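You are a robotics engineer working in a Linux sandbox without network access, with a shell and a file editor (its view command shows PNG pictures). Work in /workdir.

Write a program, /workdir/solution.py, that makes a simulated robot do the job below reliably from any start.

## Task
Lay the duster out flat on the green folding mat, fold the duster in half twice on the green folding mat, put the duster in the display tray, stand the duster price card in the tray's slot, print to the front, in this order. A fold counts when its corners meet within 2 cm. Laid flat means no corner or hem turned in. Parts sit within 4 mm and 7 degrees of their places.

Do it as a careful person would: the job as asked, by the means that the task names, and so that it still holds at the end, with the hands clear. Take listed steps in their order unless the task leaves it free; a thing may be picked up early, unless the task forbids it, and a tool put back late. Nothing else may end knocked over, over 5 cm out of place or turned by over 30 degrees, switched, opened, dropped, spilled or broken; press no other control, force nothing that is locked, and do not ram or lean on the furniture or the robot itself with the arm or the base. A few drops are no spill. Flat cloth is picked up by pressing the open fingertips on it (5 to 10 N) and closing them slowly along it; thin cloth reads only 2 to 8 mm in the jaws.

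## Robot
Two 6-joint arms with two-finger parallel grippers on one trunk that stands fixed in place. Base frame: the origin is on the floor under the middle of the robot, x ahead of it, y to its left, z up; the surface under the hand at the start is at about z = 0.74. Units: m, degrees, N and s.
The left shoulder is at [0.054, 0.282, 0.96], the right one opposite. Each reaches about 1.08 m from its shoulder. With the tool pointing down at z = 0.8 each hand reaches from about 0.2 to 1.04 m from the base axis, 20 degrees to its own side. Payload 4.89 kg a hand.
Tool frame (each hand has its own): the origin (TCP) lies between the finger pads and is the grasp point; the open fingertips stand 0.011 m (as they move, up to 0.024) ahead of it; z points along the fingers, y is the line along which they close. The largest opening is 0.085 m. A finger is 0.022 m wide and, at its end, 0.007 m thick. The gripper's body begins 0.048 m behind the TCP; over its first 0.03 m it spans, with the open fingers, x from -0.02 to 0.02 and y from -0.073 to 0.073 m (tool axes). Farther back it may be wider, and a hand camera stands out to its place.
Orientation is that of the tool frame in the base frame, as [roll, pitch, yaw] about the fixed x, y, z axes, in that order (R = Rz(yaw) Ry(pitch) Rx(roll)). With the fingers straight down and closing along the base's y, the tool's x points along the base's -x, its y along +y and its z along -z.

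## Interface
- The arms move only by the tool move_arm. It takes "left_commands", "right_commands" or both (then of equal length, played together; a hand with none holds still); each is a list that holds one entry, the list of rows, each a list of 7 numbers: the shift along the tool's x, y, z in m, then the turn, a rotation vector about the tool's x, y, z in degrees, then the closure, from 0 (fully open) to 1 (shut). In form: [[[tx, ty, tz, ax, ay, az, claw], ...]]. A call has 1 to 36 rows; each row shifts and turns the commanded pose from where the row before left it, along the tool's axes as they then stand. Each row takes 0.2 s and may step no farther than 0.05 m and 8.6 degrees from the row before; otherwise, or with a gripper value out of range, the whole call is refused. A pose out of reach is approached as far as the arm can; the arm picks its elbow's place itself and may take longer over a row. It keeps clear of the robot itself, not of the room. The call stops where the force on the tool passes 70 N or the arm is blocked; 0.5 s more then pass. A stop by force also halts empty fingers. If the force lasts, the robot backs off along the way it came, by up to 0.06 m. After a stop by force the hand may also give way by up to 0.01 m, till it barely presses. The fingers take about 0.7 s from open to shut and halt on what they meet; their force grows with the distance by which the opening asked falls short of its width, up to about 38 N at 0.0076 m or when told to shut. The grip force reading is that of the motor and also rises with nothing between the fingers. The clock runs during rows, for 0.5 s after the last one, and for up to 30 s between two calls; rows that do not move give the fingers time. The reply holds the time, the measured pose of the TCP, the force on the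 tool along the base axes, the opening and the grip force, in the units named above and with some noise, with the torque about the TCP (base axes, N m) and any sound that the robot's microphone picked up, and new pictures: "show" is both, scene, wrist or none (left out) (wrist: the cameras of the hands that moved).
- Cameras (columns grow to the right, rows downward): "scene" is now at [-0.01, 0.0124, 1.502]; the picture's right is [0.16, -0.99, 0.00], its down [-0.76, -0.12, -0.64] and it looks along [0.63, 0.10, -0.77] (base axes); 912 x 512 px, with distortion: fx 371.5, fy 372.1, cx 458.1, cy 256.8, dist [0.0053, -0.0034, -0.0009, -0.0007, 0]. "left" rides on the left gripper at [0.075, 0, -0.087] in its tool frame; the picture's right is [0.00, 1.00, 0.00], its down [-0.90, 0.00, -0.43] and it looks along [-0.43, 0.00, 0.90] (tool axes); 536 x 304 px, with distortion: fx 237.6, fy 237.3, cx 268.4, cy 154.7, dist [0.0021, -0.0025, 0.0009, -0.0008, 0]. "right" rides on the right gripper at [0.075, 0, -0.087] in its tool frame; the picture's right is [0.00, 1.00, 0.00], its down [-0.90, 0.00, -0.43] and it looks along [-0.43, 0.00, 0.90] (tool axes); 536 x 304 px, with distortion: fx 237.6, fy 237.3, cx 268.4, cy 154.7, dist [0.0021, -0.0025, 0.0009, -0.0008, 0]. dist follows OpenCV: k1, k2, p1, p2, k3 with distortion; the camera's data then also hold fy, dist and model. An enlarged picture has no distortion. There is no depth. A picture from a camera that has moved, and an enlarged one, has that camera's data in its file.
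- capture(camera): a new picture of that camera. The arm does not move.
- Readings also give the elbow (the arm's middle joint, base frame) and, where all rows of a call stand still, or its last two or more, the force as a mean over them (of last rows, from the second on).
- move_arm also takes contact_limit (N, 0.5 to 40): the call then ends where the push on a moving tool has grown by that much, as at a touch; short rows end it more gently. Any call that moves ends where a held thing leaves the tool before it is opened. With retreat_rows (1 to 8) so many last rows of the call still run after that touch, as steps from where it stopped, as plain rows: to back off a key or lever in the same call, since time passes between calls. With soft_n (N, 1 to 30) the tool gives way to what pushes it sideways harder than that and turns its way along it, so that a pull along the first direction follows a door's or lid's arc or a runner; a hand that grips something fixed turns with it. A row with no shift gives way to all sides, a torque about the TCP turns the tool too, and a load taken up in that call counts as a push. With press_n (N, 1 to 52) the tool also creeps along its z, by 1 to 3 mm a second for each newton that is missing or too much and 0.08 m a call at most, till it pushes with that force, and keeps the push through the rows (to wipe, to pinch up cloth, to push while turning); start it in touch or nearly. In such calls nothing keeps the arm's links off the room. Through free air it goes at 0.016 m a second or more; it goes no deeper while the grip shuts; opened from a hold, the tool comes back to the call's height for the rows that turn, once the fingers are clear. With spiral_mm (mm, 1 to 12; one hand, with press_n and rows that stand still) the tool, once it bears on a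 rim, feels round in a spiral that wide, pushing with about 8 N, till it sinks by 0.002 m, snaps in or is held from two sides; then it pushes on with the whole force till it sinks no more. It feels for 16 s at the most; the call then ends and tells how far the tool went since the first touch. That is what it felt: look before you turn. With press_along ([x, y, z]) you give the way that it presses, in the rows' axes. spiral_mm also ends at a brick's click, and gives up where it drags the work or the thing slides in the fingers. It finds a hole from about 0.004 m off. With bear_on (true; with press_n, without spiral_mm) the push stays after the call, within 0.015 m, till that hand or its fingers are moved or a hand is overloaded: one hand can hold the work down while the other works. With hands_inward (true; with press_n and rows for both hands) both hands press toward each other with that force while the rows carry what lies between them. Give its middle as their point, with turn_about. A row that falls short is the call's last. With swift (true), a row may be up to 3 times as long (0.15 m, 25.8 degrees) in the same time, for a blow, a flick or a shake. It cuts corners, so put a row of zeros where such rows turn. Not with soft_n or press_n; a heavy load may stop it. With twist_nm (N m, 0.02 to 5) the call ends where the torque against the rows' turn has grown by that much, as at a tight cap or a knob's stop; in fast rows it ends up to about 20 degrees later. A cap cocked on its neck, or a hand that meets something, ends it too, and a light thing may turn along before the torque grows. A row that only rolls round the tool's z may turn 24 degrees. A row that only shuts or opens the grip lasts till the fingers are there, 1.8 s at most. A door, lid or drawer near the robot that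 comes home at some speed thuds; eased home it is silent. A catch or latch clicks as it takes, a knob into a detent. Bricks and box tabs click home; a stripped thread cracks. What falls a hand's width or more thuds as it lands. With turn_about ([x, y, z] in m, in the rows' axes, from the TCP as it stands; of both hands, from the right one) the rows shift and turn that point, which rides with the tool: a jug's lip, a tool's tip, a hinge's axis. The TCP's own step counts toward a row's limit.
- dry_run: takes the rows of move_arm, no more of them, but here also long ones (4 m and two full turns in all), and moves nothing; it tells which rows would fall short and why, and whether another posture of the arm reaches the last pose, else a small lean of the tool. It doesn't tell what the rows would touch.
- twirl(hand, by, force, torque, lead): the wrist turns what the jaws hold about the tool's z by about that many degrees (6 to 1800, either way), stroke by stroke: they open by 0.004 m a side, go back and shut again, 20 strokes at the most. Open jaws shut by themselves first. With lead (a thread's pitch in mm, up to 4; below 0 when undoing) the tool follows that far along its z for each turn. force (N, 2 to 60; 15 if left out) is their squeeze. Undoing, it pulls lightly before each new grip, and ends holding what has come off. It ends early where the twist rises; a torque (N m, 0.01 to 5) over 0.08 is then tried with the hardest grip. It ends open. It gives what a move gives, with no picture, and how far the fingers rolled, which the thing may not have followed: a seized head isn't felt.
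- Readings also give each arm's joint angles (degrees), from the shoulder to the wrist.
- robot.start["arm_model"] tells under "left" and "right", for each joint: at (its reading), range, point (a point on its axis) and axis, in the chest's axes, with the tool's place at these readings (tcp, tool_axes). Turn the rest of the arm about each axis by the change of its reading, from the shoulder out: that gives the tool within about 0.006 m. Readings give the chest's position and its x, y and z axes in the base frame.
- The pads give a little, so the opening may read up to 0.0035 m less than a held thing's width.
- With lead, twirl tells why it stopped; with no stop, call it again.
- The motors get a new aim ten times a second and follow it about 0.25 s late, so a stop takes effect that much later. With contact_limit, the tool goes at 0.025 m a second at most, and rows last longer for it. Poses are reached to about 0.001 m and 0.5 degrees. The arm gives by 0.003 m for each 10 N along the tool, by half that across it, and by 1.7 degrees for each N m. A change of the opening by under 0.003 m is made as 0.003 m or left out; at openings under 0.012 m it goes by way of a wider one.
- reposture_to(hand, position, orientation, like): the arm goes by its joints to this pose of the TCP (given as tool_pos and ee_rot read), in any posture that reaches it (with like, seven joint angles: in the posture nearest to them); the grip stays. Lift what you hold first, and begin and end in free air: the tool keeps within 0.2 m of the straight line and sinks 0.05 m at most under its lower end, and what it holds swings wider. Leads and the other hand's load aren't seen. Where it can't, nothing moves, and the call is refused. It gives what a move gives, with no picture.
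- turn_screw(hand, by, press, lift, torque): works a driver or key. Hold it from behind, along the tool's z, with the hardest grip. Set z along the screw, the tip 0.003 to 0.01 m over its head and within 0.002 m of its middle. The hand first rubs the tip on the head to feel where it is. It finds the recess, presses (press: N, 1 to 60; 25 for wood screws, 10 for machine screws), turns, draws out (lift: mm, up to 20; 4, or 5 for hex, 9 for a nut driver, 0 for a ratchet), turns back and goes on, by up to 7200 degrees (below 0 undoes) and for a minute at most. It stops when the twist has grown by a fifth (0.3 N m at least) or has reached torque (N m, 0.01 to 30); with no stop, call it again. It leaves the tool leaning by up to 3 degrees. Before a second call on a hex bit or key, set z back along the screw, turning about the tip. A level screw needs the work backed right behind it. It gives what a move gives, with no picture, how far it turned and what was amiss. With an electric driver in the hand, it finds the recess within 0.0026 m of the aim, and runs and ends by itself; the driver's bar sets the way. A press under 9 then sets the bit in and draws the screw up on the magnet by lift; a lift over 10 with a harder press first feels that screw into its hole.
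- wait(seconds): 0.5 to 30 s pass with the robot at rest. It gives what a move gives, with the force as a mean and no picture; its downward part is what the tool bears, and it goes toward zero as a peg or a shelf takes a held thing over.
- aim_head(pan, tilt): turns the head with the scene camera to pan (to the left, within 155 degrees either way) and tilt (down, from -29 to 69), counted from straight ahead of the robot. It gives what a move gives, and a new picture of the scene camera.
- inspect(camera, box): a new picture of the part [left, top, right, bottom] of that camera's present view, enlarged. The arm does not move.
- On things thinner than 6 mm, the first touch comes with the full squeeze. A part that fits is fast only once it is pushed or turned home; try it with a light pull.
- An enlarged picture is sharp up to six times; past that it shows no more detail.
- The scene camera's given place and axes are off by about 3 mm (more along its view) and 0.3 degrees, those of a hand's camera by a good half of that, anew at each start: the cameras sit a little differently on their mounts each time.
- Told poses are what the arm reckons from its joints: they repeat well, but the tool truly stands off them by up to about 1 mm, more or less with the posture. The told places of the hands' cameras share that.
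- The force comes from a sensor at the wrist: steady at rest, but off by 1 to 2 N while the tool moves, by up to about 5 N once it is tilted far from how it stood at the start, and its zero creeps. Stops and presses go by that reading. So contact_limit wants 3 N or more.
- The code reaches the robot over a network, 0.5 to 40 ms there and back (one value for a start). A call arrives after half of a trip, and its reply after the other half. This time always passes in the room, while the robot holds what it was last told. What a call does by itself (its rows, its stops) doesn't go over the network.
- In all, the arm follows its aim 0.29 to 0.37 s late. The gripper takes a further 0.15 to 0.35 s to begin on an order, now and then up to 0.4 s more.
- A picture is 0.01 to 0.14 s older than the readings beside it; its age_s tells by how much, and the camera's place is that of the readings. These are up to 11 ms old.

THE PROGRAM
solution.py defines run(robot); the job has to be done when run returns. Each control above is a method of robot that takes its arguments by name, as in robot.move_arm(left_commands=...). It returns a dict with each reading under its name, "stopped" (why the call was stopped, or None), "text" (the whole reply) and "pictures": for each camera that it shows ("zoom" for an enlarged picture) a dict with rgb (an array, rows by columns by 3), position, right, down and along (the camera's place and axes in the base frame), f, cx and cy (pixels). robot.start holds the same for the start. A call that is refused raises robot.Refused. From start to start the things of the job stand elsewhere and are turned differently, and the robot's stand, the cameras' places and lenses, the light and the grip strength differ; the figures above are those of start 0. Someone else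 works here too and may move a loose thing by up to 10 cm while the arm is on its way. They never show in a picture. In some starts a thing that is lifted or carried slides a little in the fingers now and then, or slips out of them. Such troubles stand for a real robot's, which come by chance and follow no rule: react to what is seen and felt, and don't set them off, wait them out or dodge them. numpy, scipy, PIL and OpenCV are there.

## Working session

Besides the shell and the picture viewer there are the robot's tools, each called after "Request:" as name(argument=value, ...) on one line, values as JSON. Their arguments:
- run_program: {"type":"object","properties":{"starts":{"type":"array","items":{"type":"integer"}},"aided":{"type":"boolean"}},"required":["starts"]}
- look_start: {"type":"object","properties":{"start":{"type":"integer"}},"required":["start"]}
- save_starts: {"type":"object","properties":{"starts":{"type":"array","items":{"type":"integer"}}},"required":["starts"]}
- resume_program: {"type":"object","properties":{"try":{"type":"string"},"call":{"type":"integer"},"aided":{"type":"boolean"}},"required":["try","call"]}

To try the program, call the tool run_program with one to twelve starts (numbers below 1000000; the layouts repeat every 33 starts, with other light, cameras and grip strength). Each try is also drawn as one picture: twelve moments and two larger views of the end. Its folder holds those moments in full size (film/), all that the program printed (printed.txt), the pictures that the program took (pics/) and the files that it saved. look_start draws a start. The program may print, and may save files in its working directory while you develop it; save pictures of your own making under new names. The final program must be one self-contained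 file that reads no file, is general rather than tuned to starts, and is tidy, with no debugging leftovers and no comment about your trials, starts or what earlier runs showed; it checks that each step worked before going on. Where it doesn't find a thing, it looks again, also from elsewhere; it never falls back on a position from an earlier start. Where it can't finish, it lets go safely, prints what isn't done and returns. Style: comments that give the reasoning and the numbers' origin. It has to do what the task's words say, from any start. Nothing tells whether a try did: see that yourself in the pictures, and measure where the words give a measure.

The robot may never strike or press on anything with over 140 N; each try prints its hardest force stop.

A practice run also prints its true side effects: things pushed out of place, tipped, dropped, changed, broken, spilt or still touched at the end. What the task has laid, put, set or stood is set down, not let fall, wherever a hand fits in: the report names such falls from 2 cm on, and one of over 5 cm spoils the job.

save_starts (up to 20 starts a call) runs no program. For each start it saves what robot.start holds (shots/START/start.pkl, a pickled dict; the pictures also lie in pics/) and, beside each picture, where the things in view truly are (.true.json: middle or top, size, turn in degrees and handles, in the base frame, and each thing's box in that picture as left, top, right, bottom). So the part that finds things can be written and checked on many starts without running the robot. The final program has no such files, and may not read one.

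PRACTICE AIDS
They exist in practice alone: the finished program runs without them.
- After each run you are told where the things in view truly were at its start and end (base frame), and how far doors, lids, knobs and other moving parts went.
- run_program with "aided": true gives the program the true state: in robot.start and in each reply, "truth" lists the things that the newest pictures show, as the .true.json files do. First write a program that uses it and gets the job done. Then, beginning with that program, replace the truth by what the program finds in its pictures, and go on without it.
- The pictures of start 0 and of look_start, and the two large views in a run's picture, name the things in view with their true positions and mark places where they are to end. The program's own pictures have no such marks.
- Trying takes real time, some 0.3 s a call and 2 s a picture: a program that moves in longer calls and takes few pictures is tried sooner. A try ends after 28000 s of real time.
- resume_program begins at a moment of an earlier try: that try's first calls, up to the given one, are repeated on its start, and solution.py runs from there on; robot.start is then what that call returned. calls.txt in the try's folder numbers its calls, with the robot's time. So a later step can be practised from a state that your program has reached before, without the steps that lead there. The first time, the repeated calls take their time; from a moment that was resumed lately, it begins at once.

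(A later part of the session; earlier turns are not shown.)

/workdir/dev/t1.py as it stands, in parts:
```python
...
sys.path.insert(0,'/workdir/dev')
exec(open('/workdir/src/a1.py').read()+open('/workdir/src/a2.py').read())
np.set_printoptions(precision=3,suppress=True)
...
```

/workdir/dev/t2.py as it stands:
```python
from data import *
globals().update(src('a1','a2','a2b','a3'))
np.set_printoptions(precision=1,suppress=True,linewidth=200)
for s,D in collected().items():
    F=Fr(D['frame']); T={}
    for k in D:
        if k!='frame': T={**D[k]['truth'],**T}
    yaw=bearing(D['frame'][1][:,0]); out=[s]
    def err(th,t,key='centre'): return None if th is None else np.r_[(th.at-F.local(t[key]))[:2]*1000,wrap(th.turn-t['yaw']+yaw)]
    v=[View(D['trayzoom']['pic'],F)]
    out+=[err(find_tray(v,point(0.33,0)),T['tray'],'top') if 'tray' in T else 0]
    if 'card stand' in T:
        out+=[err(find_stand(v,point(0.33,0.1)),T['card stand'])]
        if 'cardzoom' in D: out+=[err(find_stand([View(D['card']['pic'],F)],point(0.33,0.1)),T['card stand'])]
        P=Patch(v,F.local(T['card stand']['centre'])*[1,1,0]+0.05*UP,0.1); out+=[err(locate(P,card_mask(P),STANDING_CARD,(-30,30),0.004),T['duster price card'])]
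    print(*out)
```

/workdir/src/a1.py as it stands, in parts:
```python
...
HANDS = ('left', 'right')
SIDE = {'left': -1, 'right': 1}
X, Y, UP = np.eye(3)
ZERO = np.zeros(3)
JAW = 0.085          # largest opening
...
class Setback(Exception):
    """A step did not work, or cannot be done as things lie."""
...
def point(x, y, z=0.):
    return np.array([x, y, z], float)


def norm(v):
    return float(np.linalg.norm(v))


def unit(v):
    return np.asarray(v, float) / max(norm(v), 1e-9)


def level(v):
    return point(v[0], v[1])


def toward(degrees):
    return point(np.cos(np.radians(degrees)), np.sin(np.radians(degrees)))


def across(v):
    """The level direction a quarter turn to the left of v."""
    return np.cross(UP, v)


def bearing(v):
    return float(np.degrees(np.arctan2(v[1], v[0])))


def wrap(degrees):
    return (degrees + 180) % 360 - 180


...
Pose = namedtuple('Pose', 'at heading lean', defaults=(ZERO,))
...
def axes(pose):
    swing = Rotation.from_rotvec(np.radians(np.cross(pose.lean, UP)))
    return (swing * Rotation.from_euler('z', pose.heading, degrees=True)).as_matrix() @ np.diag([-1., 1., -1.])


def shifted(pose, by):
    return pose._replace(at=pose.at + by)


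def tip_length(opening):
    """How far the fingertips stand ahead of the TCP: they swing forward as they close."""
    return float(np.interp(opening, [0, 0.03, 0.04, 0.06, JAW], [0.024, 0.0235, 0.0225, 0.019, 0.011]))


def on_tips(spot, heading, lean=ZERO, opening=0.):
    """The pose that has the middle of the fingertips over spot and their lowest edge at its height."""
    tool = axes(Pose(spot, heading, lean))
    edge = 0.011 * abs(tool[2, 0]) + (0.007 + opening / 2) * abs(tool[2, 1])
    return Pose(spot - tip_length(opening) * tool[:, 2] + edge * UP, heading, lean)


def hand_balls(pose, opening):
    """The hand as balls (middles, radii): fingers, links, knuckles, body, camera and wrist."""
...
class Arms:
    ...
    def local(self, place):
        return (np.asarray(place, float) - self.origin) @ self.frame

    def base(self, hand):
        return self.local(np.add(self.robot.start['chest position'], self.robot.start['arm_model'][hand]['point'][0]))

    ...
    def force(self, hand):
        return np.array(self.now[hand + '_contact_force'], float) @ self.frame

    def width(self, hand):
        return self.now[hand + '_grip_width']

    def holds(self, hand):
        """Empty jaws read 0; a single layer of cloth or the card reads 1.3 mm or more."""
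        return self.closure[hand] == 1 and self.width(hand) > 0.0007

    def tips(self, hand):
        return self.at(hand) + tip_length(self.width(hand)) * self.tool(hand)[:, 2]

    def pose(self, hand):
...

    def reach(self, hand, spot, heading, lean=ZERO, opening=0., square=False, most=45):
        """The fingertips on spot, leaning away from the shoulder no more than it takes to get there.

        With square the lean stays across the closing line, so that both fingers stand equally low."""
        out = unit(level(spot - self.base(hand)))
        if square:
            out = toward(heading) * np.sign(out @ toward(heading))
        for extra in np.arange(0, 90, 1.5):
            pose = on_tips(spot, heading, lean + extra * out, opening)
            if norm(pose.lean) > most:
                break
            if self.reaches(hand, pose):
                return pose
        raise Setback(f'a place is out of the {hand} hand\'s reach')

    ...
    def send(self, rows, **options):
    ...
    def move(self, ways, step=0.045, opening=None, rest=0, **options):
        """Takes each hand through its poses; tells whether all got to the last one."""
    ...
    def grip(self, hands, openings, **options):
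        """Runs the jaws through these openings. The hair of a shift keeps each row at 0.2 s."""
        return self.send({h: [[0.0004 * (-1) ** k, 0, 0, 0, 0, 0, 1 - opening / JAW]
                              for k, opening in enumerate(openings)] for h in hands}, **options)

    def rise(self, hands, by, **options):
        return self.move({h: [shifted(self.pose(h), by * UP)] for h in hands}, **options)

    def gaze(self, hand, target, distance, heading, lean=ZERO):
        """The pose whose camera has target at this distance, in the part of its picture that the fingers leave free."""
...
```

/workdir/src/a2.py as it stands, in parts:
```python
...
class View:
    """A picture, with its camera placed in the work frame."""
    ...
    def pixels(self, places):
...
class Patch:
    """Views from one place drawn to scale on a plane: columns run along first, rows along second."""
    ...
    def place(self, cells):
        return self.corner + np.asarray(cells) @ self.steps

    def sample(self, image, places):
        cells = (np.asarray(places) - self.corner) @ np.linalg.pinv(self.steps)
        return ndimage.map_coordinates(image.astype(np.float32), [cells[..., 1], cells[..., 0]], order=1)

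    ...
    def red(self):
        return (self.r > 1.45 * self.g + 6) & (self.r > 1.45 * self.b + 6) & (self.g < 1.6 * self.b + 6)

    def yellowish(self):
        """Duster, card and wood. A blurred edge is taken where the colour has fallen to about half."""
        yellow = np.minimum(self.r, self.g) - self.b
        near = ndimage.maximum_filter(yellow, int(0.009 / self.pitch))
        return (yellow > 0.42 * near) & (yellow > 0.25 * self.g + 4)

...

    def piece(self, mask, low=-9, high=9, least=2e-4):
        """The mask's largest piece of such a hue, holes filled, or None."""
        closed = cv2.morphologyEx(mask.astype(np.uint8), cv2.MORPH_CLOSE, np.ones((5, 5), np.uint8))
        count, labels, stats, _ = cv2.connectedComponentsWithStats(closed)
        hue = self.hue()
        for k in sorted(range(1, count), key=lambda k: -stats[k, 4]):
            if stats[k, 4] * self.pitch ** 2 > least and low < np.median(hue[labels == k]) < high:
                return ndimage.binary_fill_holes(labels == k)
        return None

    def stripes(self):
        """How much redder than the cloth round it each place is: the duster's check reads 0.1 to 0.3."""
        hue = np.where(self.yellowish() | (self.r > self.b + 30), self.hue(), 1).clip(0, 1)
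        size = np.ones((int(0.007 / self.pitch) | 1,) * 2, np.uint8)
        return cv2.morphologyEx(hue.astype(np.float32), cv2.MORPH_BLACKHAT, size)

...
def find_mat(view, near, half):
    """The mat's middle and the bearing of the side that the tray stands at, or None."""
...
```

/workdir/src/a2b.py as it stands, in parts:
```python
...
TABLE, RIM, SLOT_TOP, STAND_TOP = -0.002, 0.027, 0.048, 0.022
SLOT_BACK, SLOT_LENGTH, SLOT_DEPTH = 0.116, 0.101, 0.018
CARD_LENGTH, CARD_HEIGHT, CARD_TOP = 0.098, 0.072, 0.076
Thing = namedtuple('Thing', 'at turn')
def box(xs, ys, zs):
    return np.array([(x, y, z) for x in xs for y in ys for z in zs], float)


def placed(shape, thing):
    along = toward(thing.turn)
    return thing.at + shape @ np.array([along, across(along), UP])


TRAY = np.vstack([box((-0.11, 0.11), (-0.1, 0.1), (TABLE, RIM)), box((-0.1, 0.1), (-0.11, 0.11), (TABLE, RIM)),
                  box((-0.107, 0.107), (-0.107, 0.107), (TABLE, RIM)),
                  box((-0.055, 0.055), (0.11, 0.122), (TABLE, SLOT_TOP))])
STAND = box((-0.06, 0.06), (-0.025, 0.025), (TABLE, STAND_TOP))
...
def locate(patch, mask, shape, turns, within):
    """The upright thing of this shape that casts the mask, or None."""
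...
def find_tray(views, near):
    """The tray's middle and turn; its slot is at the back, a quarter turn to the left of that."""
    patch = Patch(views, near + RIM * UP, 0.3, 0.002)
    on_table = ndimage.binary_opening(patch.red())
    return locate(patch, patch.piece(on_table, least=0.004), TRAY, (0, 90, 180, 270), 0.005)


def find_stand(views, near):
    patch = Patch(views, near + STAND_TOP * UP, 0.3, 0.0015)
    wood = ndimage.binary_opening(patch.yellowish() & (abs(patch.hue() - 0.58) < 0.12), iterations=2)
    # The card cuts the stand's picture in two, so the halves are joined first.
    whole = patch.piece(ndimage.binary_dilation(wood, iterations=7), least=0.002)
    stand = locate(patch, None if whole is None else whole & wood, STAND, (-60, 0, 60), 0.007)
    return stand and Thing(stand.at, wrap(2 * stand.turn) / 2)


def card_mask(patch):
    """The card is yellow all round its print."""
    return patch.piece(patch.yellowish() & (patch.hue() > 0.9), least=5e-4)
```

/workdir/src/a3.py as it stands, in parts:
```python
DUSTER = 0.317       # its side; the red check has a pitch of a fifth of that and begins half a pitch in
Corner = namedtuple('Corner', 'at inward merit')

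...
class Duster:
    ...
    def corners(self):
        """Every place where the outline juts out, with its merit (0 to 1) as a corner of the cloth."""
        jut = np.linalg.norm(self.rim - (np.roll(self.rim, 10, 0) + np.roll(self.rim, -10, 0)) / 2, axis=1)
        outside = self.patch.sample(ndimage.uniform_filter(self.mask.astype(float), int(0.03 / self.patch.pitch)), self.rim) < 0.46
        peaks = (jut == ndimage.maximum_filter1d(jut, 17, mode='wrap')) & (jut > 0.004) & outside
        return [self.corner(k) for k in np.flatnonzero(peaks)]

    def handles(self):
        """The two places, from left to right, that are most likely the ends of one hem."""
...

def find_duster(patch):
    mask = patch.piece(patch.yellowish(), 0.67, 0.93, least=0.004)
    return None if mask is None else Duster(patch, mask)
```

```bash
cd /workdir; cat dev/t1.py | head -20; python3 - <<'E'
s=open('src/a2.py').read()
s=s.replace('''    def piece(self, mask, low=-9, high=9, least=2e-4):
        """The mask's largest piece of such a hue, holes filled, or None."""
        closed = cv2.morphologyEx(mask.astype(np.uint8), cv2.MORPH_CLOSE, np.ones((5, 5), np.uint8))
        count, labels, stats, _ = cv2.connectedComponentsWithStats(closed)
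        hue = self.hue()
        for k in sorted(range(1, count), key=lambda k: -stats[k, 4]):
            if stats[k, 4] * self.pitch ** 2 > least and low < np.median(hue[labels == k]) < high:
                return ndimage.binary_fill_holes(labels == k)
        return None
''','''    def piece(self, mask, least, low=-9, high=9, join=0.):
        """The mask's largest piece of such a hue and area, with like ones within join of it; or None."""
        closed = cv2.morphologyEx(mask.astype(np.uint8), cv2.MORPH_CLOSE, np.ones((5, 5), np.uint8))
        count, labels, stats, middles = cv2.connectedComponentsWithStats(closed)
        hue, areas = self.hue(), stats[:, 4] * self.pitch ** 2
        like = [k for k in range(1, count) if areas[k] > least / 8 and low < np.median(hue[labels == k]) < high]
        main = max(like, key=areas.__getitem__, default=0)
        like = [k for k in like if norm(middles[k] - middles[main]) * self.pitch <= join]
        return ndimage.binary_fill_holes(np.isin(labels, like)) if areas[like].sum() > least else None
''')
open('src/a2.py','w').write(s)
s=open('src/a2b.py').read()
s=s.replace('''    on_table = ndimage.binary_opening(patch.red())
    return locate(patch, patch.piece(on_table, least=0.004), TRAY''','''    return locate(patch, patch.piece(ndimage.binary_opening(patch.red()), 0.004), TRAY''')
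s=s.replace('''    wood = ndimage.binary_opening(patch.yellowish() & (abs(patch.hue() - 0.58) < 0.12), iterations=2)
    # The card cuts the stand's picture in two, so the halves are joined first.
    whole = patch.piece(ndimage.binary_dilation(wood, iterations=7), least=0.002)
    stand = locate(patch, None if whole is None else whole & wood, STAND, (-60, 0, 60), 0.007)
''','''    yellow = np.minimum(patch.r, patch.g) - patch.b
    wood = ndimage.binary_opening((yellow > 0.25 * patch.g + 2) & (abs(patch.hue() - 0.65) < 0.22), iterations=2)
    # The card may cut the stand's picture in two.
    stand = locate(patch, patch.piece(wood, 0.0015, 0.45, 0.69, join=0.08), STAND, (-60, 0, 60), 0.007)
''')
s=s.replace("patch.piece(patch.yellowish() & (patch.hue() > 0.9), least=5e-4)","patch.piece(patch.yellowish() & (patch.hue() > 0.9), 5e-4)")
open('src/a2b.py','w').write(s)
s=open('src/a3.py').read()
s=s.replace("patch.piece(patch.yellowish(), 0.67, 0.93, least=0.004)","patch.piece(patch.yellowish(), 0.004, 0.67, 0.93)")
s=s.replace('''

def find_duster(''','''
    def offset(self, view, place):
        """How far outline and check round place lie, in a close view, from where they were seen; None if gone."""
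        close = Patch([view], point(*place[:2], CLOTH), 0.05)
        cloth = ndimage.binary_closing(np.pad(close.yellowish(), 3, 'edge'), iterations=2)[3:-3, 3:-3]
        now = np.dstack([cloth, 2 * close.stripes() * cloth]).astype(np.float32)
        then = np.dstack([self.patch.sample(image, close.places) for image in (self.mask, 2 * self.stripes)])
        now, then = (cv2.GaussianBlur(image, (0, 0), 1.5) for image in (now, then))
        play = 16       # mm
        misfit = cv2.matchTemplate(now, then[play:-play, play:-play], cv2.TM_SQDIFF) / (101 - 2 * play) ** 2
        shifts = np.moveaxis(np.mgrid[-play:play + 1, -play:play + 1], 0, -1)[..., ::-1]
        best = np.unravel_index(np.argmin(misfit + 1e-5 * (shifts ** 2).sum(-1)), misfit.shape)
        print('  offset', shifts[best], round(float(misfit[best]), 3))  #D
        return shifts[best] @ close.steps if misfit[best] < 0.08 and np.abs(shifts[best]).max() < play else None


def find_duster(''').replace("Corner = namedtuple","CLOTH = 0.002        # the height of one layer\nCorner = namedtuple")
open('src/a3.py','w').write(s)

s=open('src/a1.py').read()
s=s.replace('''def on_tips(spot, heading, lean=ZERO, opening=0.):
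    """The pose that has the middle of the fingertips over spot and their lowest edge at its height."""
    tool = axes(Pose(spot, heading, lean))
    edge = 0.011 * abs(tool[2, 0]) + (0.007 + opening / 2) * abs(tool[2, 1])
    return Pose(spot - tip_length(opening) * tool[:, 2] + edge * UP, heading, lean)
''','''def to_tips(tool, opening):
    """From the TCP to the spot under the middle of the fingertips, at the height of their lowest edge."""
    edge = 0.011 * abs(tool[2, 0]) + (0.007 + opening / 2) * abs(tool[2, 1])
    return tip_length(opening) * tool[:, 2] - edge * UP


def on_tips(spot, heading, lean=ZERO, opening=0.):
    return Pose(spot - to_tips(axes(Pose(spot, heading, lean)), opening), heading, lean)
''')
s=s.replace('''    def tips(self, hand):
        return self.at(hand) + tip_length(self.width(hand)) * self.tool(hand)[:, 2]
''','''    def tips(self, hand):
        return self.at(hand) + to_tips(self.tool(hand), self.width(hand))
''')
s=s.replace("square=False, most=45):","square=False, most=55):")
s=s.replace('''    def rise(self, hands, by, **options):
        return self.move({h: [shifted(self.pose(h), by * UP)] for h in hands}, **options)
''','''    def aside(self, hand, by):
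        """The present pose, shifted, and leaning more if it must."""
        return self.reach(hand, self.tips(hand) + by, *self.pose(hand)[1:], self.width(hand), most=70)

    def rise(self, hands, by, **options):
        return self.move({h: [self.aside(h, by * UP)] for h in hands}, **options)
''')
open('src/a1.py','w').write(s)
E
cat > src/a4.py <<'E'


# ---------------------------------------------------------------- looking round, and the hands' basic moves

Grasp = namedtuple('Grasp', 'spot heading lean swing', defaults=(ZERO, 0.))


def pair(middle, line, span):
    """Two places on a line that runs from the left hand to the right one."""
    return {h: middle + SIDE[h] * line * span / 2 for h in HANDS}


class Hands(Arms):
    def __init__(self, robot):
        super().__init__(robot)
        self.tray = self.stand = None
        self.mount = {}      # each hand's camera in its tool frame
        for h in HANDS:
            view = View(robot.start['pictures'][h], self)
            view.eye, view.axes = (view.eye - self.at(h)) @ self.tool(h), view.axes @ self.tool(h)
            self.mount[h] = view

    def zoom(self, hand, places):
        """An enlarged view of these places from the hand's camera."""
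        camera = self.mount[hand]
        at = camera.pixels((np.asarray(places) - self.at(hand)) @ self.tool(hand))
        size = np.array(camera.rgb.shape[1::-1])
        low = np.clip(at.min(0), 0, size - 20)
        high = np.clip(at.max(0), low + 20, size)
        picture = self.robot.inspect(camera=hand, box=[int(x) for x in (*low, *high)])['pictures']['zoom']
        keep(self, picture)  #D
        return View(picture, self)

    def shown(self, hand):
        keep(self, self.now['pictures'][hand])  #D
        return View(self.now['pictures'][hand], self)

    def set_frame(self, middle, turn):
        self.origin = self.origin + self.frame @ middle
        self.frame = self.frame @ Rotation.from_euler('z', turn, degrees=True).as_matrix()

    def find_work(self):
        """Sets the work frame on the mat: x toward the tray, y away from the table's front."""
        picture = self.robot.start['pictures']['scene']
        for pan in (0, -35, 35, -70, 70, None):
            mat = find_mat(View(picture, self), point(0.65, 0), (0.6, 1.0))
            if mat or pan is None:
                break
            # The hands may be in the way, so they are drawn back before the head looks round.
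            self.move({h: [Pose(point(0.35, -SIDE[h] * 0.5, 0.35), -SIDE[h] * 30)] for h in HANDS})
            picture = self.robot.aim_head(pan=pan, tilt=45)['pictures']['scene']
        if not mat:
            raise Setback('the green mat is nowhere to be seen')
        self.set_frame(*mat)
        self.near, self.far = sorted(HANDS, key=lambda h: norm(self.base(h)))
        self.look_out(show='wrist')
        mat = find_mat(self.shown(self.near), ZERO, 0.5)
        print('mat', mat)  #D
        if mat and norm(mat[0]) < 0.03:
            self.set_frame(*mat)

    def facing(self, hand, place):
        """The side of the mat that the hand looks along when it looks away from its shoulder."""
        return 90 * round(bearing(place - self.base(hand)) / 90)

    def look_out(self, **options):
        """One hand goes high over the mat and the other over the tray's side of it, leaning clear of the first."""
        mat, side = point(0, 0.01), point(0.33, 0.07)
        lean = ZERO if self.far == 'right' else 25 * Y
        self.move({self.near: [self.gaze(self.near, mat, 0.58, self.facing(self.near, mat))],
                   self.far: [self.gaze(self.far, side, 0.48, self.facing(self.far, side), lean)]},
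                  opening=JAW, rest=1, **options)

    def survey(self):
        """Finds the duster, and notes where tray and card stand are now."""
        self.look_out()
        beside = [self.zoom(self.far, box((0.12, 0.5), (-0.25, 0.35), (0,)))]
        self.tray = find_tray(beside, point(0.33, 0)) or self.tray
        self.stand = find_stand(beside, point(0.33, 0.1)) or self.stand
        # Two halves, one after the other along the picture's short side, give about 1 mm a pixel.
        along = toward(self.facing(self.near, ZERO))
        views = [self.zoom(self.near, placed(box(part, (-0.25, 0.25), (0,)), Thing(ZERO, bearing(along))))
                 for part in ((-0.24, 0.04), (0.03, 0.33))]
        duster = find_duster(Patch(views, point(0, 0.03, CLOTH), 0.32))
        seen(self, duster, views)  #D
        if duster is None:
            raise Setback('the duster is not on the mat')
        return duster

    def clearance(self, pose, opening):
        """The hand's distance from tray, card and stand, and from the goods beyond the mat's other side."""
        middles, radii = hand_balls(pose, opening)
        blocks = [(Thing(point(-0.46, 0), 0), point(0.2, 0.6, 0.11))]
        if self.tray:
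            slot = Thing(placed(SLOT_BACK * Y, self.tray), self.tray.turn)
            blocks += [(Thing(placed(0.108 * toward(a), self.tray), self.tray.turn + a), point(0.003, 0.11, RIM))
                       for a in (0, 90, 180, 270)] + [(slot, point(0.055, 0.006, SLOT_TOP))]
        if self.stand:
            blocks += [(self.stand, point(0.06, 0.025, STAND_TOP)), (self.stand, point(0.05, 0.003, CARD_TOP))]
        gaps = []
        for thing, half in blocks:
            along = toward(thing.turn)
            outside = np.abs((middles - thing.at) @ np.array([along, across(along), UP]).T) - half
            gaps.append((np.linalg.norm(outside.clip(0), axis=1) - radii).min())
        return min(gaps)

    def stance(self, hand, grasp, opening, play=0):
        """The pose for a grasp: either way round, turned by up to play and tilted as reach and neighbours ask."""
        options = []
        for turn in np.arange(-play, play + 1, 15):
            for heading in (grasp.heading + turn, grasp.heading + turn + 180):
                for tilt in (0, 10, -10, 20, -20, 30, -30):
                    try:
                        pose = self.reach(hand, grasp.spot, heading, grasp.lean + tilt * toward(heading), opening,
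                                          square=opening > 0, most=45)
                    except Setback:
                        continue
                    twist, gap = self.twist(hand, pose), self.clearance(pose, opening)
                    if max(abs(twist), abs(twist + grasp.swing - turn)) < 155 and gap > -0.002:
                        cost = (norm(pose.lean - grasp.lean) + 0.6 * abs(turn) + 3000 * max(0.008 - gap, 0)
                                + 0.02 * abs(twist - self.twist(hand, self.pose(hand))))
                        options.append((cost, len(options), pose))
        if not options:
            raise Setback(f'the {hand} hand cannot get at the duster there')
        return min(options)[2]

    def close_in(self, duster, spots, poses, opening):
        """Hovers over the spots and looks: gives the poses as the close views correct them."""
        self.move({h: [self.reach(h, spots[h] - 0.1 * axes(p)[:, 2] + 0.01 * UP, *p[1:], opening, most=70)]
                   for h, p in poses.items()}, opening=opening, rest=1, show='wrist')
        offsets = {h: duster.offset(self.shown(h), spots[h]) for h in poses}
        if any(offset is None for offset in offsets.values()):
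            raise Setback('the duster no longer lies where it was seen')
        return {h: shifted(poses[h], offsets[h]) for h in poses}

    def touch_down(self, poses, opening):
        """The last rows are short, as the arm cuts corners and the cloth may lie higher than thought."""
        if not self.move({h: [shifted(p, z * UP) for z in (0.03, 0.01, 0)] for h, p in poses.items()}, opening=opening):
            raise Setback('a hand did not get down to the duster')

    def squeeze(self, hands, opening, force):
        """Presses the open fingertips on, shuts them in 2 s and lifts a little; gives the hands that hold nothing."""
        stopped = self.grip(hands, [opening] * 5 + list(np.linspace(opening, 0, 11)[1:]) + [0] * 3, press_n=force)
        for _ in range(2):      # a pleat that gives way between the pads ends the call early
            if stopped or max(self.width(h) for h in hands) > 0.012:
                stopped = self.grip(hands, [0] * 6, press_n=force)
        self.rise(hands, 0.012)
        print(' squeeze', [self.width(h) for h in hands])  #D
        return [h for h in hands if not self.holds(h)]

    def pinch(self, duster, grasps, opening, force, play=0):
        """Pinches the duster up at each grasp. After a miss the hand tries wider and farther in."""
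        poses = {h: self.stance(h, grasp, opening, play) for h, grasp in grasps.items()}
        print(' stance', *[(h, round(p.heading), p.lean[:2].round()) for h, p in poses.items()])  #D
        poses = self.close_in(duster, {h: grasp.spot for h, grasp in grasps.items()}, poses, opening)
        for _ in range(3):
            self.touch_down(poses, opening)
            empty = self.squeeze(list(poses), opening, force)
            if not empty:
                return
            poses = {h: shifted(poses[h], 0.01 * toward(grasps[h].heading) + 0.004 * UP) for h in empty}
            opening = min(opening + 0.01, 0.075)
        raise Setback('the duster could not be pinched up')

    def carry(self, stations, headings, leans=None, step=0.035, **options):
        """Takes the holding hands' fingertips through stations, each a place for every hand."""
        ways = {h: [self.reach(h, station[h], headings[h], leans[h] if leans else ZERO) for station in stations]
                for h in headings}
        arrived = self.move(ways, step, **options)
        if not all(self.holds(h) for h in headings):
            raise Setback('the duster slipped from the fingers')
        if not arrived:
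            raise Setback('the hands could not follow their way')

    def tauten(self, tension, most):
        """Moves the hands apart till the cloth between them pulls with tension; gives their distance.

        It begins slack, which gives the force readings' zero."""
        line = unit(level(self.tips('right') - self.tips('left')))
        zero, pull = (self.force('left') - self.force('right')) @ line / 2, 0.
        for _ in range(16):
            span = (self.tips('right') - self.tips('left')) @ line
            if abs(pull - tension) < 0.8 or (pull < tension and span > most):
                break
            more = 0.012 if pull < 0.4 else 0.004 if pull < tension else -min(0.001 * (2 + pull - tension), 0.01)
            self.move({h: [shifted(self.pose(h), SIDE[h] * line * more / 2)] for h in HANDS}, rest=2)
            pull = (self.force('left') - self.force('right')) @ line / 2 - zero
            trace.append(f'{span + more:.3f}:{pull:.1f}')  #D
        print(' taut', round(zero, 1), *trace); trace.clear()  #D
        return span

    def let_go(self, hands, opening):
        self.grip(hands, [opening] * 3)
        self.rise(hands, 0.09)

    def stroke(self, poses, ways, force, opening=0.):
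        """Presses the fingertips on the cloth and draws them along ways, at 0.03 m a second."""
        self.touch_down(poses, opening)
        count = int(max(norm(way) for way in ways.values()) / 0.006) + 2
        rows = {}
        for h, way in ways.items():
            shift = way @ self.tool(h)
            # Rows that all but stand still give the pressure time to build, and the arm time to arrive.
            rows[h] = [[*step, 0, 0, 0, 1 - opening / JAW] for step in
                       [unit(shift) * 0.0002] * 5 + [shift / count] * count + [unit(shift) * 0.0002] * 2]
        self.send(rows, press_n=force)
        self.rise(poses, 0.05)
E
cat > dev/log.py <<'E'


import builtins, time, pickle, traceback
np.set_printoptions(precision=3, suppress=True, linewidth=200)
trace = []; STORE = []; TRUTH = {}; T0 = time.time()
def print(*a):
    with open('log.txt', 'a') as f: builtins.print(*a, file=f)
def truth(rep):
    t = rep.get('truth') or []
    if isinstance(t, dict): t = t['things']
    return {x['name']: x for x in t}
class Spy:
    def __init__(s, r): s.r = r; s.start = r.start; s.Refused = r.Refused; s.calls = 0; TRUTH.update(truth(r.start))
    def __getattr__(s, n):
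        def call(**k):
            rep = getattr(s.r, n)(**k); s.calls += 1; TRUTH.update(truth(rep)); return rep
        return call
def keep(s, pic, tag=''):
    STORE.append(dict(pic=pic, frame=(s.origin, s.frame), truth=dict(TRUTH), t=s.now['t'], tag=tag, now={k: v for k, v in s.now.items() if k not in ('pictures', 'truth', 'text')}))
def seen(s, d, views):
    for k in (1, 2): STORE[-k]['tag'] = 'survey%d' % (2 - k)
    STORE[-3]['tag'] = 'beside'
    t = TRUTH.get('duster'); out = []
    if t:
        o = s.local(t['own_corners']); out = ['open', t['lies_open'], 'top', round(t['top_z'] - 0.742, 3), *(o * 1000).round().astype(int), (np.linalg.norm(o - np.roll(o, 1, 0), axis=1) * 1000).round().astype(int)]
    print('SURVEY', len(STORE), 'call', s.robot.calls, 't', s.now['t'], 'area', d and round(d.area / DUSTER ** 2, 3), *out)
def finish(s):
    pickle.dump(STORE, open('data.pkl', 'wb')); print('END t', s.now['t'], 'real', round(time.time() - T0))
E
cat > dev/c2.py <<'E'
class Job(Hands):
    def lay(self, duster, ends, edge):
        a, b = ends
        line = unit(b.at - a.at); ahead = Y * np.sign((a.at - duster.middle) @ across(line))
        grasps = {}
        for h, c in zip(HANDS, ends):
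            swing = wrap(bearing(-ahead - SIDE[h] * X) - bearing(c.inward))
            grasps[h] = Grasp(c.at + 0.016 * c.inward, bearing(c.inward), ZERO, swing)
        print('LAY', a.at, round(a.merit, 2), b.at, round(b.merit, 2), ahead[1], 'edge', edge)
        self.pinch(duster, grasps, 0.065, 5, play=30)
        now = {h: self.pose(h).heading for h in HANDS}
        end = {h: grasps[h].heading + grasps[h].swing + 180 * round(wrap(now[h] - grasps[h].heading) / 180) for h in HANDS}
        span = min(norm(self.tips('right') - self.tips('left')), 0.26)
        self.carry([{h: self.tips(h) + 0.06 * UP for h in HANDS}], now)
        at = lambda v, z: pair(v * ahead + z * UP, X, span)
        v0 = -0.28 if edge else -0.2
        self.carry([at(-0.03, 0.3), at(v0, 0.35)], end, step=0.04, rest=2)
        span = self.tauten(2.5, 0.32)
        if edge: self.carry([at(-0.28, 0.06), at(-0.15, 0.03)], end, step=0.04)
        else: self.carry([at(-0.19, 0.315), at(-0.15, 0.265), at(-0.07, 0.16), at(0.02, 0.06)], end, step=0.03)
        self.carry([at(0.105, 0.025), at(0.135, 0.002)], end, {h: ahead * 30 for h in HANDS}, step=0.03)
        self.let_go(HANDS, 0.05)
def ends_at(d, sign):
    cs = d.corners()
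    return [max(cs, key=lambda c: c.at @ point(SIDE[h], sign) + 0.03 * c.merit) for h in HANDS]
def run(robot):
    s = Job(Spy(robot)); k = int(round(robot.start['left_tool_pos'][0] * 1e4)) % 2
    try:
        s.find_work(); d = s.survey()
        s.lay(d, d.handles(), k == 0); d = s.survey()
        s.lay(d, ends_at(d, -1), False); d = s.survey()
        s.lay(d, ends_at(d, 1), k == 1); d = s.survey()
    except Exception as e:
        print('FAIL', traceback.format_exc()[-500:])
    finish(s)
E
cat > build.sh <<'E'
cd /workdir; cat src/a1.py src/a2.py src/a2b.py src/a3.py src/a4.py "$@" > solution.py; python3 -m py_compile solution.py
E
sh build.sh dev/log.py dev/c2.py; cd dev; python3 t2.py | head -40
```

```text
import pickle,json,glob,sys
sys.path.insert(0,'/workdir/dev')
exec(open('/workdir/src/a1.py').read()+open('/workdir/src/a2.py').read())
np.set_printoptions(precision=3,suppress=True)
class R: pass
for f in sorted(glob.glob('/workdir/shots/*/start.pkl'),key=lambda f:int(f.split('/')[-2])):
    r=R(); r.start=pickle.load(open(f,'rb')); a=Arms(r); v=View(r.start['pictures']['scene'],a)
    m=[t for t in json.load(open(f[:-9]+'pics/000_scene.true.json'))['things'] if t['name']=='green folding mat'][0]
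    got=find_mat(v,point(0.7,0),(0.6,0.9))
    print(f.split('/')[-2],None if got is None else ((got[0]-a.local(m['top']))[:2]*1000).round(),got and round(wrap(got[1]-m['yaw']),1),end=' | ')
0 [ 0.3  1.9 -0.1] [4.1 4.2 3.4] [ 2.5  0.4 -0.1] [-0.7  0.1 -1.4]
1 [-1.9 -2.2 -0.5] [ 1.7 -2.2  0.9] [ 0.7  2.3 -0.3] [-1.5 -2.5 -1. ]
2 [ 4.1  0.7 -0. ] [5.  1.1 2.1] [3.7 1.  0.5] [ 0.9 -0.2 -0.2]
3 [ 3.3 -0.1 -0. ] None [-1.6  3.3 -1.8] None
4 [ 2.3 -0.9 -0. ] [-1.5 -5.7  1.8] [0.8 3.6 0.8] None
5 [-3.9  2.2  0. ] None None
6 [ 0.9  0.7 -0. ] [4.4 0.7 1.1] [ 2.3  2.2 -0. ] None
7 [-2.3 -2.9  0. ] None None
8 [ 0.8 -0.1  0.3] [0.4 2.6 1.6] [-1.9 -0.5 -1.4]
9 [ 0.2  0.7 -0. ] [1.8 2.6 1.1] [ 0.2 -0.4 -0.2] [-2.7 -1.1  0.8]
10 [-0.5 -1.  -0.2] [2.2 0.2 1. ] [ 4.9 -0.1  0.3] [-4.  -3.7 -1.2]
11 [3.5 1.5 0. ] [2.9 2.  1.1] [1.5 0.6 0.2] None
12 [-1.8 -2.4  0. ] [-1.6 -2.   1.9] [ 1.6 -0.7  0.2] [-7.1 -5.4 -0.6]
13 [2.1 1.  0. ] [3.4 0.9 1.4] [-1.1  1.1 -0.1] [-0.1 -0.3 -0.6]
14 [-3.5  4.2  0.1] [ -4.1  -4.9 -11.5] [ 1.   1.5 -0.1] [-9.1  1.3 -0.3]
15 [ 2.  -2.7  0. ] [ 0.1 -7.8 -1.9] None [ 0.8 -3.2 -0.5]
16 [-0.2 -1.8 -0. ] [-0.2 -2.   1.9] [1.5 1.6 0.3] [ 1.9 -0.5  1.3]
17 [-2.  -0.9 -0. ] None [ 1.1 -1.6  0. ] None
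18 [ 1.1  1.2 -0.1] [0.9 2.5 2.3] [-2.2 -0.4  0.7] [-2.6 -1.  -0.6]
19 [ 0.4  3.1 -0. ] None [ 0.3  1.  -0.1] None
20 [ 2. -2. -0.] None [ 1.3 -0.1  1. ] None
21 [ 0.5 -0.2 -0. ] None [-1.4 -1.6  0.1] None
22 [ 1.3  2.7 -0. ] [-1.   0.6 -0.2] [-0.5 -0.8  0.3] None
23 [ 0.6  3.7 -0. ] [0.7 5.7 1.9] [-1.8 -1.2  0.5] [-3.2  2.1 -0.6]
24 [ 0.9 -0.6 -0.3] None [0.7 0.4 0.1] None
25 [ 1.1  2.3 -0. ] [1.3 3.1 1. ] [ 1.3  1.7 -1.1] [-3.3 -0.2 -1.1]
26 [-0.5 -1.7  0. ] [ 1.5 -1.1  1.3] [1.2 0.7 0.6] [-2.5 -4.8 -0.4]
27 [ 1.4  0.6 -0.1] [-2.  -1.3  0. ] [1.5 0.7 0.9] None
28 [ 1.3  2.6 -0.2] None [ 3.8 -0.3 -0.8] None
29 [ 2.6  1.  -0.2] None None None
30 [ 0.7  2.8 -0.2] [ -3.5  -9.4 -12.1] [ 0.6 -1.   0. ] [-2.6  1.  -0.6]
31 [-1.4  1.7 -0. ] None [ 1.   2.5 -0. ] None
```

Request:
run_program(starts=[1,2,4,5,6,9,10,11,13,17,21,32], aided=true)

```text
start 1: the program ran to its end; ended at 123 s after 61 calls; force stops 0; side effects: none; picture: runs/029_start1/film.png
truly, at the start (base frame, m): duster middle [0.764, 0.121, 0.76], its own corners [[0.751, 0.203, 0.743], [0.676, 0.111, 0.743], [0.725, -0.034, 0.743], [0.89, 0.171, 0.743]], 40% lying open; green folding mat top [0.741, 0.171, 0.742], turned -135.0 degrees; tray top [0.462, -0.03, 0.744], turned -135.0 degrees; duster price card middle [0.617, -0.2, 0.782], turned -162.0 degrees; card stand middle [0.618, -0.201, 0.752], turned -162.0 degrees; travel bottle middle [0.858, 0.457, 0.793], turned -163.0 degrees; display tray middle [0.466, -0.035, 0.765], turned -135.0 degrees; price ticket middle [0.946, 0.412, 0.808], turned -135.0 degrees; travel bottle middle [0.9, 0.521, 0.793], turned -150.0 degrees
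truly, at the end (base frame, m): duster middle [0.751, 0.209, 0.743], its own corners [[0.783, 0.426, 0.743], [0.53, 0.232, 0.743], [0.731, -0.012, 0.749], [0.964, 0.188, 0.744]], 97% lying open; green folding mat top [0.741, 0.171, 0.742], turned -135.0 degrees; tray top [0.462, -0.03, 0.744], turned -135.0 degrees; duster price card middle [0.617, -0.2, 0.782], turned -162.0 degrees; card stand middle [0.618, -0.201, 0.752], turned -162.0 degrees; display tray middle [0.466, -0.035, 0.765], turned -135.0 degrees

start 2: the program ran to its end; ended at 122 s after 61 calls; force stops 0; side effects: none; picture: runs/029_start2/film.png
truly, at the start (base frame, m): duster middle [0.822, 0.109, 0.759], its own corners [[0.817, 0.201, 0.743], [0.739, 0.115, 0.743], [0.775, -0.041, 0.743], [0.933, 0.146, 0.743]], 40% lying open; green folding mat top [0.741, 0.171, 0.742], turned -135.0 degrees; tray top [0.462, -0.03, 0.744], turned -135.0 degrees; duster price card middle [0.655, -0.168, 0.782], turned -154.0 degrees; card stand middle [0.656, -0.169, 0.752], turned -154.0 degrees; display tray middle [0.466, -0.035, 0.765], turned -135.0 degrees; travel bottle middle [0.858, 0.457, 0.793], turned -163.0 degrees; price ticket middle [0.946, 0.412, 0.808], turned -135.0 degrees; travel bottle middle [0.9, 0.521, 0.793], turned -150.0 degrees
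truly, at the end (base frame, m): duster middle [0.736, 0.183, 0.745], its own corners [[0.775, 0.367, 0.743], [0.556, 0.176, 0.743], [0.728, -0.034, 0.755], [0.946, 0.175, 0.743]], 88% lying open; green folding mat top [0.741, 0.171, 0.742], turned -135.0 degrees; tray top [0.462, -0.03, 0.744], turned -135.0 degrees; duster price card middle [0.655, -0.168, 0.782], turned -154.0 degrees; display tray middle [0.466, -0.035, 0.765], turned -135.0 degrees; card stand middle [0.656, -0.169, 0.752], turned -154.0 degrees

start 4: the program ran to its end; ended at 143 s after 78 calls; force stops 0; side effects: none; picture: runs/029_start4/film.png
truly, at the start (base frame, m): duster middle [0.746, 0.137, 0.761], its own corners [[0.751, 0.217, 0.744], [0.653, 0.128, 0.759], [0.66, 0.037, 0.743], [0.793, 0.139, 0.772]], 36% lying open; green folding mat top [0.741, 0.171, 0.742], turned -135.0 degrees; tray top [0.462, -0.03, 0.744], turned -135.0 degrees; duster price card middle [0.693, -0.192, 0.782], turned -100.0 degrees; display tray middle [0.466, -0.035, 0.765], turned -135.0 degrees; travel bottle middle [0.858, 0.457, 0.793], turned -163.0 degrees; card stand middle [0.694, -0.192, 0.752], turned -100.0 degrees; travel bottle middle [0.9, 0.521, 0.793], turned -150.0 degrees; price ticket middle [0.946, 0.412, 0.808], turned -135.0 degrees
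truly, at the end (base frame, m): duster middle [0.729, 0.193, 0.744], its own corners [[0.734, 0.409, 0.745], [0.513, 0.189, 0.743], [0.734, -0.025, 0.754], [0.934, 0.184, 0.743]], 94% lying open; green folding mat top [0.741, 0.171, 0.742], turned -135.0 degrees; tray top [0.462, -0.03, 0.744], turned -135.0 degrees; duster price card middle [0.693, -0.192, 0.782], turned -100.0 degrees; display tray middle [0.466, -0.035, 0.765], turned -135.0 degrees; card stand middle [0.694, -0.192, 0.752], turned -100.0 degrees

start 5: the program ran to its end; ended at 137 s after 63 calls; force stops 0; side effects: none; picture: runs/029_start5/film.png
truly, at the start (base frame, m): duster middle [0.819, 0.295, 0.759], its own corners [[0.809, 0.38, 0.743], [0.731, 0.296, 0.743], [0.758, 0.161, 0.743], [0.937, 0.325, 0.743]], 41% lying open; green folding mat top [0.741, 0.313, 0.742], turned -135.0 degrees; tray top [0.462, 0.111, 0.744], turned -135.0 degrees; duster price card middle [0.662, -0.053, 0.782], turned -164.0 degrees; card stand middle [0.662, -0.054, 0.752], turned -164.0 degrees; display tray middle [0.466, 0.107, 0.765], turned -135.0 degrees; travel bottle middle [0.858, 0.599, 0.793], turned -163.0 degrees; price ticket middle [0.946, 0.553, 0.808], turned -135.0 degrees; travel bottle middle [0.9, 0.663, 0.793], turned -150.0 degrees
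truly, at the end (base frame, m): duster middle [0.733, 0.323, 0.746], its own corners [[0.723, 0.515, 0.743], [0.529, 0.315, 0.743], [0.719, 0.126, 0.763], [0.935, 0.317, 0.743]], 84% lying open; green folding mat top [0.741, 0.313, 0.742], turned -135.0 degrees; tray top [0.462, 0.111, 0.744], turned -135.0 degrees; duster price card middle [0.662, -0.053, 0.782], turned -164.0 degrees; display tray middle [0.466, 0.107, 0.765], turned -135.0 degrees; card stand middle [0.662, -0.054, 0.752], turned -164.0 degrees

start 6: the program ran to its end; ended at 116 s after 53 calls; force stops 0; side effects: du duster is still touched; picture: runs/029_start6/film.png
truly, at the start (base frame, m): duster middle [0.755, 0.097, 0.759], its own corners [[0.742, 0.19, 0.743], [0.664, 0.1, 0.743], [0.69, -0.025, 0.743], [0.857, 0.095, 0.743]], 40% lying open; green folding mat top [0.741, 0.171, 0.742], turned -135.0 degrees; tray top [0.462, -0.03, 0.744], turned -135.0 degrees; duster price card middle [0.722, -0.192, 0.782], turned -155.0 degrees; travel bottle middle [0.858, 0.457, 0.793], turned -163.0 degrees; travel bottle middle [0.9, 0.521, 0.793], turned -150.0 degrees; price ticket middle [0.946, 0.412, 0.808], turned -135.0 degrees; display tray middle [0.466, -0.035, 0.765], turned -135.0 degrees; card stand middle [0.722, -0.193, 0.752], turned -155.0 degrees; travel bottle middle [0.964, 0.564, 0.793], turned -95.0 degrees; price ticket middle [1.007, 0.473, 0.808], turned -135.0 degrees
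truly, at the end (base frame, m): duster middle [0.751, 0.207, 0.745], its own corners [[0.813, 0.386, 0.743], [0.551, 0.212, 0.743], [0.722, 0.001, 0.749], [0.942, 0.186, 0.753]], 86% lying open; green folding mat top [0.741, 0.171, 0.742], turned -135.0 degrees; tray top [0.462, -0.03, 0.744], turned -135.0 degrees; card stand middle [0.722, -0.193, 0.752], turned -155.0 degrees; display tray middle [0.466, -0.035, 0.765], turned -135.0 degrees; counter rack middle [1.137, 0.525, 0.79], turned -135.0 degrees; counter rack leaflet middle [1.352, 0.31, 0.873], turned -135.0 degrees; price ticket middle [1.128, 0.594, 0.808], turned -135.0 degrees

start 9: the program ran to its end; ended at 9 s after 6 calls; force stops 0; side effects: none; picture: runs/029_start9/film.png
truly, at the start (base frame, m): duster middle [0.786, 0.053, 0.762], its own corners [[0.772, 0.133, 0.743], [0.695, 0.051, 0.743], [0.746, -0.084, 0.743], [0.783, 0.116, 0.786]], 31% lying open; green folding mat top [0.741, 0.171, 0.742], turned -135.0 degrees; tray top [0.462, -0.03, 0.744], turned -135.0 degrees; duster price card middle [0.704, -0.18, 0.782], turned -134.0 degrees; card stand middle [0.705, -0.181, 0.752], turned -134.0 degrees; display tray middle [0.466, -0.035, 0.765], turned -135.0 degrees; travel bottle middle [0.858, 0.457, 0.793], turned -163.0 degrees; price ticket middle [0.946, 0.412, 0.808], turned -135.0 degrees
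truly, at the end (base frame, m): duster middle [0.786, 0.053, 0.762], its own corners [[0.772, 0.133, 0.743], [0.695, 0.051, 0.743], [0.746, -0.084, 0.743], [0.783, 0.116, 0.786]], 31% lying open; green folding mat top [0.741, 0.171, 0.742], turned -135.0 degrees; tray top [0.462, -0.03, 0.744], turned -135.0 degrees; duster price card middle [0.704, -0.18, 0.782], turned -134.0 degrees; card stand middle [0.705, -0.181, 0.752], turned -134.0 degrees; display tray middle [0.466, -0.035, 0.765], turned -135.0 degrees

start 10: the program ran to its end; ended at 141 s after 69 calls; force stops 0; side effects: none; picture: runs/029_start10/film.png
truly, at the start (base frame, m): duster middle [0.812, 0.047, 0.76], its own corners [[0.79, 0.128, 0.743], [0.717, 0.027, 0.768], [0.735, -0.073, 0.743], [0.92, 0.047, 0.741]], 40% lying open; green folding mat top [0.741, 0.171, 0.742], turned -135.0 degrees; tray top [0.462, -0.03, 0.744], turned -135.0 degrees; duster price card middle [0.578, -0.171, 0.782], turned -136.0 degrees; travel bottle middle [0.858, 0.457, 0.793], turned -163.0 degrees; card stand middle [0.579, -0.171, 0.752], turned -136.0 degrees; price ticket middle [0.946, 0.412, 0.808], turned -135.0 degrees; travel bottle middle [0.9, 0.521, 0.793], turned -150.0 degrees; price ticket middle [1.007, 0.473, 0.808], turned -135.0 degrees; travel bottle middle [0.964, 0.564, 0.793], turned -95.0 degrees; display tray middle [0.466, -0.035, 0.765], turned -135.0 degrees
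truly, at the end (base frame, m): duster middle [0.747, 0.175, 0.745], its own corners [[0.772, 0.389, 0.743], [0.528, 0.183, 0.743], [0.733, -0.028, 0.743], [0.924, 0.185, 0.743]], 87% lying open; green folding mat top [0.741, 0.171, 0.742], turned -135.0 degrees; tray top [0.462, -0.03, 0.744], turned -135.0 degrees; duster price card middle [0.578, -0.171, 0.782], turned -136.0 degrees; card stand middle [0.579, -0.171, 0.752], turned -136.0 degrees; display tray middle [0.466, -0.035, 0.765], turned -135.0 degrees

start 11: the program ran to its end; ended at 168 s after 64 calls; force stops 0; side effects: none; picture: runs/029_start11/film.png
truly, at the start (base frame, m): duster middle [0.807, 0.164, 0.76], its own corners [[0.794, 0.245, 0.743], [0.729, 0.166, 0.778], [0.714, 0.036, 0.749], [0.913, 0.167, 0.743]], 32% lying open; green folding mat top [0.741, 0.171, 0.742], turned -135.0 degrees; tray top [0.462, -0.03, 0.744], turned -135.0 degrees; duster price card middle [0.619, -0.175, 0.782], turned -123.0 degrees; card stand middle [0.62, -0.176, 0.752], turned -123.0 degrees; display tray middle [0.466, -0.035, 0.765], turned -135.0 degrees; travel bottle middle [0.858, 0.457, 0.793], turned -163.0 degrees
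truly, at the end (base frame, m): duster middle [0.759, 0.203, 0.746], its own corners [[0.76, 0.392, 0.743], [0.562, 0.2, 0.743], [0.758, -0.006, 0.743], [0.924, 0.164, 0.743]], 88% lying open; green folding mat top [0.741, 0.171, 0.742], turned -135.0 degrees; tray top [0.462, -0.03, 0.744], turned -135.0 degrees; duster price card middle [0.619, -0.175, 0.782], turned -123.0 degrees; card stand middle [0.62, -0.176, 0.752], turned -123.0 degrees; display tray middle [0.466, -0.035, 0.765], turned -135.0 degrees

start 13: the program ran to its end; ended at 126 s after 58 calls; force stops 0; side effects: none; picture: runs/029_start13/film.png
truly, at the start (base frame, m): duster middle [0.862, 0.154, 0.758], its own corners [[0.874, 0.239, 0.743], [0.773, 0.191, 0.759], [0.733, 0.058, 0.743], [1.007, 0.105, 0.741]], 38% lying open; green folding mat top [0.776, 0.206, 0.742], turned -135.0 degrees; tray top [0.497, 0.005, 0.744], turned -135.0 degrees; duster price card middle [0.662, -0.179, 0.782], turned -158.0 degrees; card stand middle [0.662, -0.18, 0.752], turned -158.0 degrees; travel bottle middle [0.893, 0.493, 0.793], turned -163.0 degrees; display tray middle [0.502, 0.001, 0.765], turned -135.0 degrees; price ticket middle [0.981, 0.447, 0.808], turned -135.0 degrees; travel bottle middle [0.936, 0.556, 0.793], turned -150.0 degrees; price ticket middle [1.042, 0.508, 0.808], turned -135.0 degrees
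truly, at the end (base frame, m): duster middle [0.765, 0.204, 0.747], its own corners [[0.769, 0.397, 0.743], [0.552, 0.193, 0.743], [0.778, -0.006, 0.758], [0.973, 0.208, 0.744]], 86% lying open; green folding mat top [0.776, 0.206, 0.742], turned -135.0 degrees; tray top [0.497, 0.005, 0.744], turned -135.0 degrees; duster price card middle [0.662, -0.179, 0.782], turned -158.0 degrees; display tray middle [0.502, 0.001, 0.765], turned -135.0 degrees; card stand middle [0.662, -0.18, 0.752], turned -158.0 degrees

start 17: the program ran to its end; ended at 150 s after 69 calls; force stops 0; side effects: none; picture: runs/029_start17/film.png
truly, at the start (base frame, m): duster middle [0.803, 0.225, 0.759], its own corners [[0.787, 0.333, 0.743], [0.704, 0.221, 0.754], [0.734, 0.103, 0.743], [0.91, 0.236, 0.743]], 40% lying open; green folding mat top [0.741, 0.242, 0.742], turned -135.0 degrees; tray top [0.462, 0.04, 0.744], turned -135.0 degrees; duster price card middle [0.702, -0.145, 0.782], turned -170.0 degrees; display tray middle [0.466, 0.036, 0.765], turned -135.0 degrees; card stand middle [0.702, -0.146, 0.752], turned -170.0 degrees; travel bottle middle [0.858, 0.528, 0.793], turned -163.0 degrees; price ticket middle [0.946, 0.483, 0.808], turned -135.0 degrees; travel bottle middle [0.9, 0.592, 0.793], turned -150.0 degrees; price ticket middle [1.007, 0.543, 0.808], turned -135.0 degrees; travel bottle middle [0.964, 0.634, 0.793], turned -95.0 degrees
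truly, at the end (base frame, m): duster middle [0.754, 0.261, 0.745], its own corners [[0.77, 0.461, 0.746], [0.561, 0.28, 0.743], [0.739, 0.05, 0.743], [0.931, 0.259, 0.743]], 89% lying open; green folding mat top [0.741, 0.242, 0.742], turned -135.0 degrees; tray top [0.462, 0.04, 0.744], turned -135.0 degrees; duster price card middle [0.702, -0.145, 0.782], turned -170.0 degrees; display tray middle [0.466, 0.036, 0.765], turned -135.0 degrees; card stand middle [0.702, -0.146, 0.752], turned -170.0 degrees

start 21: the program ran to its end; ended at 128 s after 58 calls; force stops 0; side effects: none; picture: runs/029_start21/film.png
truly, at the start (base frame, m): duster middle [0.776, 0.111, 0.758], its own corners [[0.771, 0.201, 0.743], [0.69, 0.124, 0.743], [0.672, -0.011, 0.741], [0.883, 0.097, 0.767]], 34% lying open; green folding mat top [0.776, 0.206, 0.742], turned -135.0 degrees; tray top [0.497, 0.005, 0.744], turned -135.0 degrees; duster price card middle [0.808, -0.112, 0.782], turned -166.0 degrees; travel bottle middle [0.893, 0.493, 0.793], turned -163.0 degrees; price ticket middle [0.981, 0.447, 0.808], turned -135.0 degrees; travel bottle middle [0.936, 0.556, 0.793], turned -150.0 degrees; price ticket middle [1.042, 0.508, 0.808], turned -135.0 degrees; travel bottle middle [0.999, 0.599, 0.793], turned -95.0 degrees
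truly, at the end (base frame, m): duster middle [0.768, 0.221, 0.745], its own corners [[0.735, 0.423, 0.743], [0.555, 0.194, 0.743], [0.784, 0.013, 0.748], [0.935, 0.21, 0.743]], 86% lying open; green folding mat top [0.776, 0.206, 0.742], turned -135.0 degrees; tray top [0.497, 0.005, 0.744], turned -135.0 degrees; duster price card middle [0.808, -0.112, 0.782], turned -166.0 degrees; display tray middle [0.502, 0.001, 0.765], turned -135.0 degrees; card stand middle [0.808, -0.113, 0.752], turned -166.0 degrees

start 32: the program ran to its end; ended at 120 s after 60 calls; force stops 0; side effects: none; picture: runs/029_start32/film.png
truly, at the start (base frame, m): duster middle [0.787, 0.13, 0.758], its own corners [[0.769, 0.211, 0.743], [0.7, 0.126, 0.743], [0.737, -0.011, 0.77], [0.886, 0.164, 0.743]], 37% lying open; green folding mat top [0.741, 0.171, 0.742], turned -135.0 degrees; tray top [0.462, -0.03, 0.744], turned -135.0 degrees; duster price card middle [0.65, -0.166, 0.782], turned -146.0 degrees; card stand middle [0.651, -0.167, 0.752], turned -146.0 degrees; display tray middle [0.466, -0.035, 0.765], turned -135.0 degrees; travel bottle middle [0.858, 0.457, 0.793], turned -163.0 degrees; price ticket middle [0.946, 0.412, 0.808], turned -135.0 degrees; travel bottle middle [0.9, 0.521, 0.793], turned -150.0 degrees; price ticket middle [1.007, 0.473, 0.808], turned -135.0 degrees
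truly, at the end (base frame, m): duster middle [0.749, 0.197, 0.744], its own corners [[0.781, 0.41, 0.743], [0.529, 0.217, 0.743], [0.735, -0.022, 0.744], [0.954, 0.179, 0.748]], 95% lying open; green folding mat top [0.741, 0.171, 0.742], turned -135.0 degrees; tray top [0.462, -0.03, 0.744], turned -135.0 degrees; duster price card middle [0.65, -0.166, 0.782], turned -146.0 degrees; display tray middle [0.466, -0.035, 0.765], turned -135.0 degrees; card stand middle [0.651, -0.167, 0.752], turned -146.0 degrees
```

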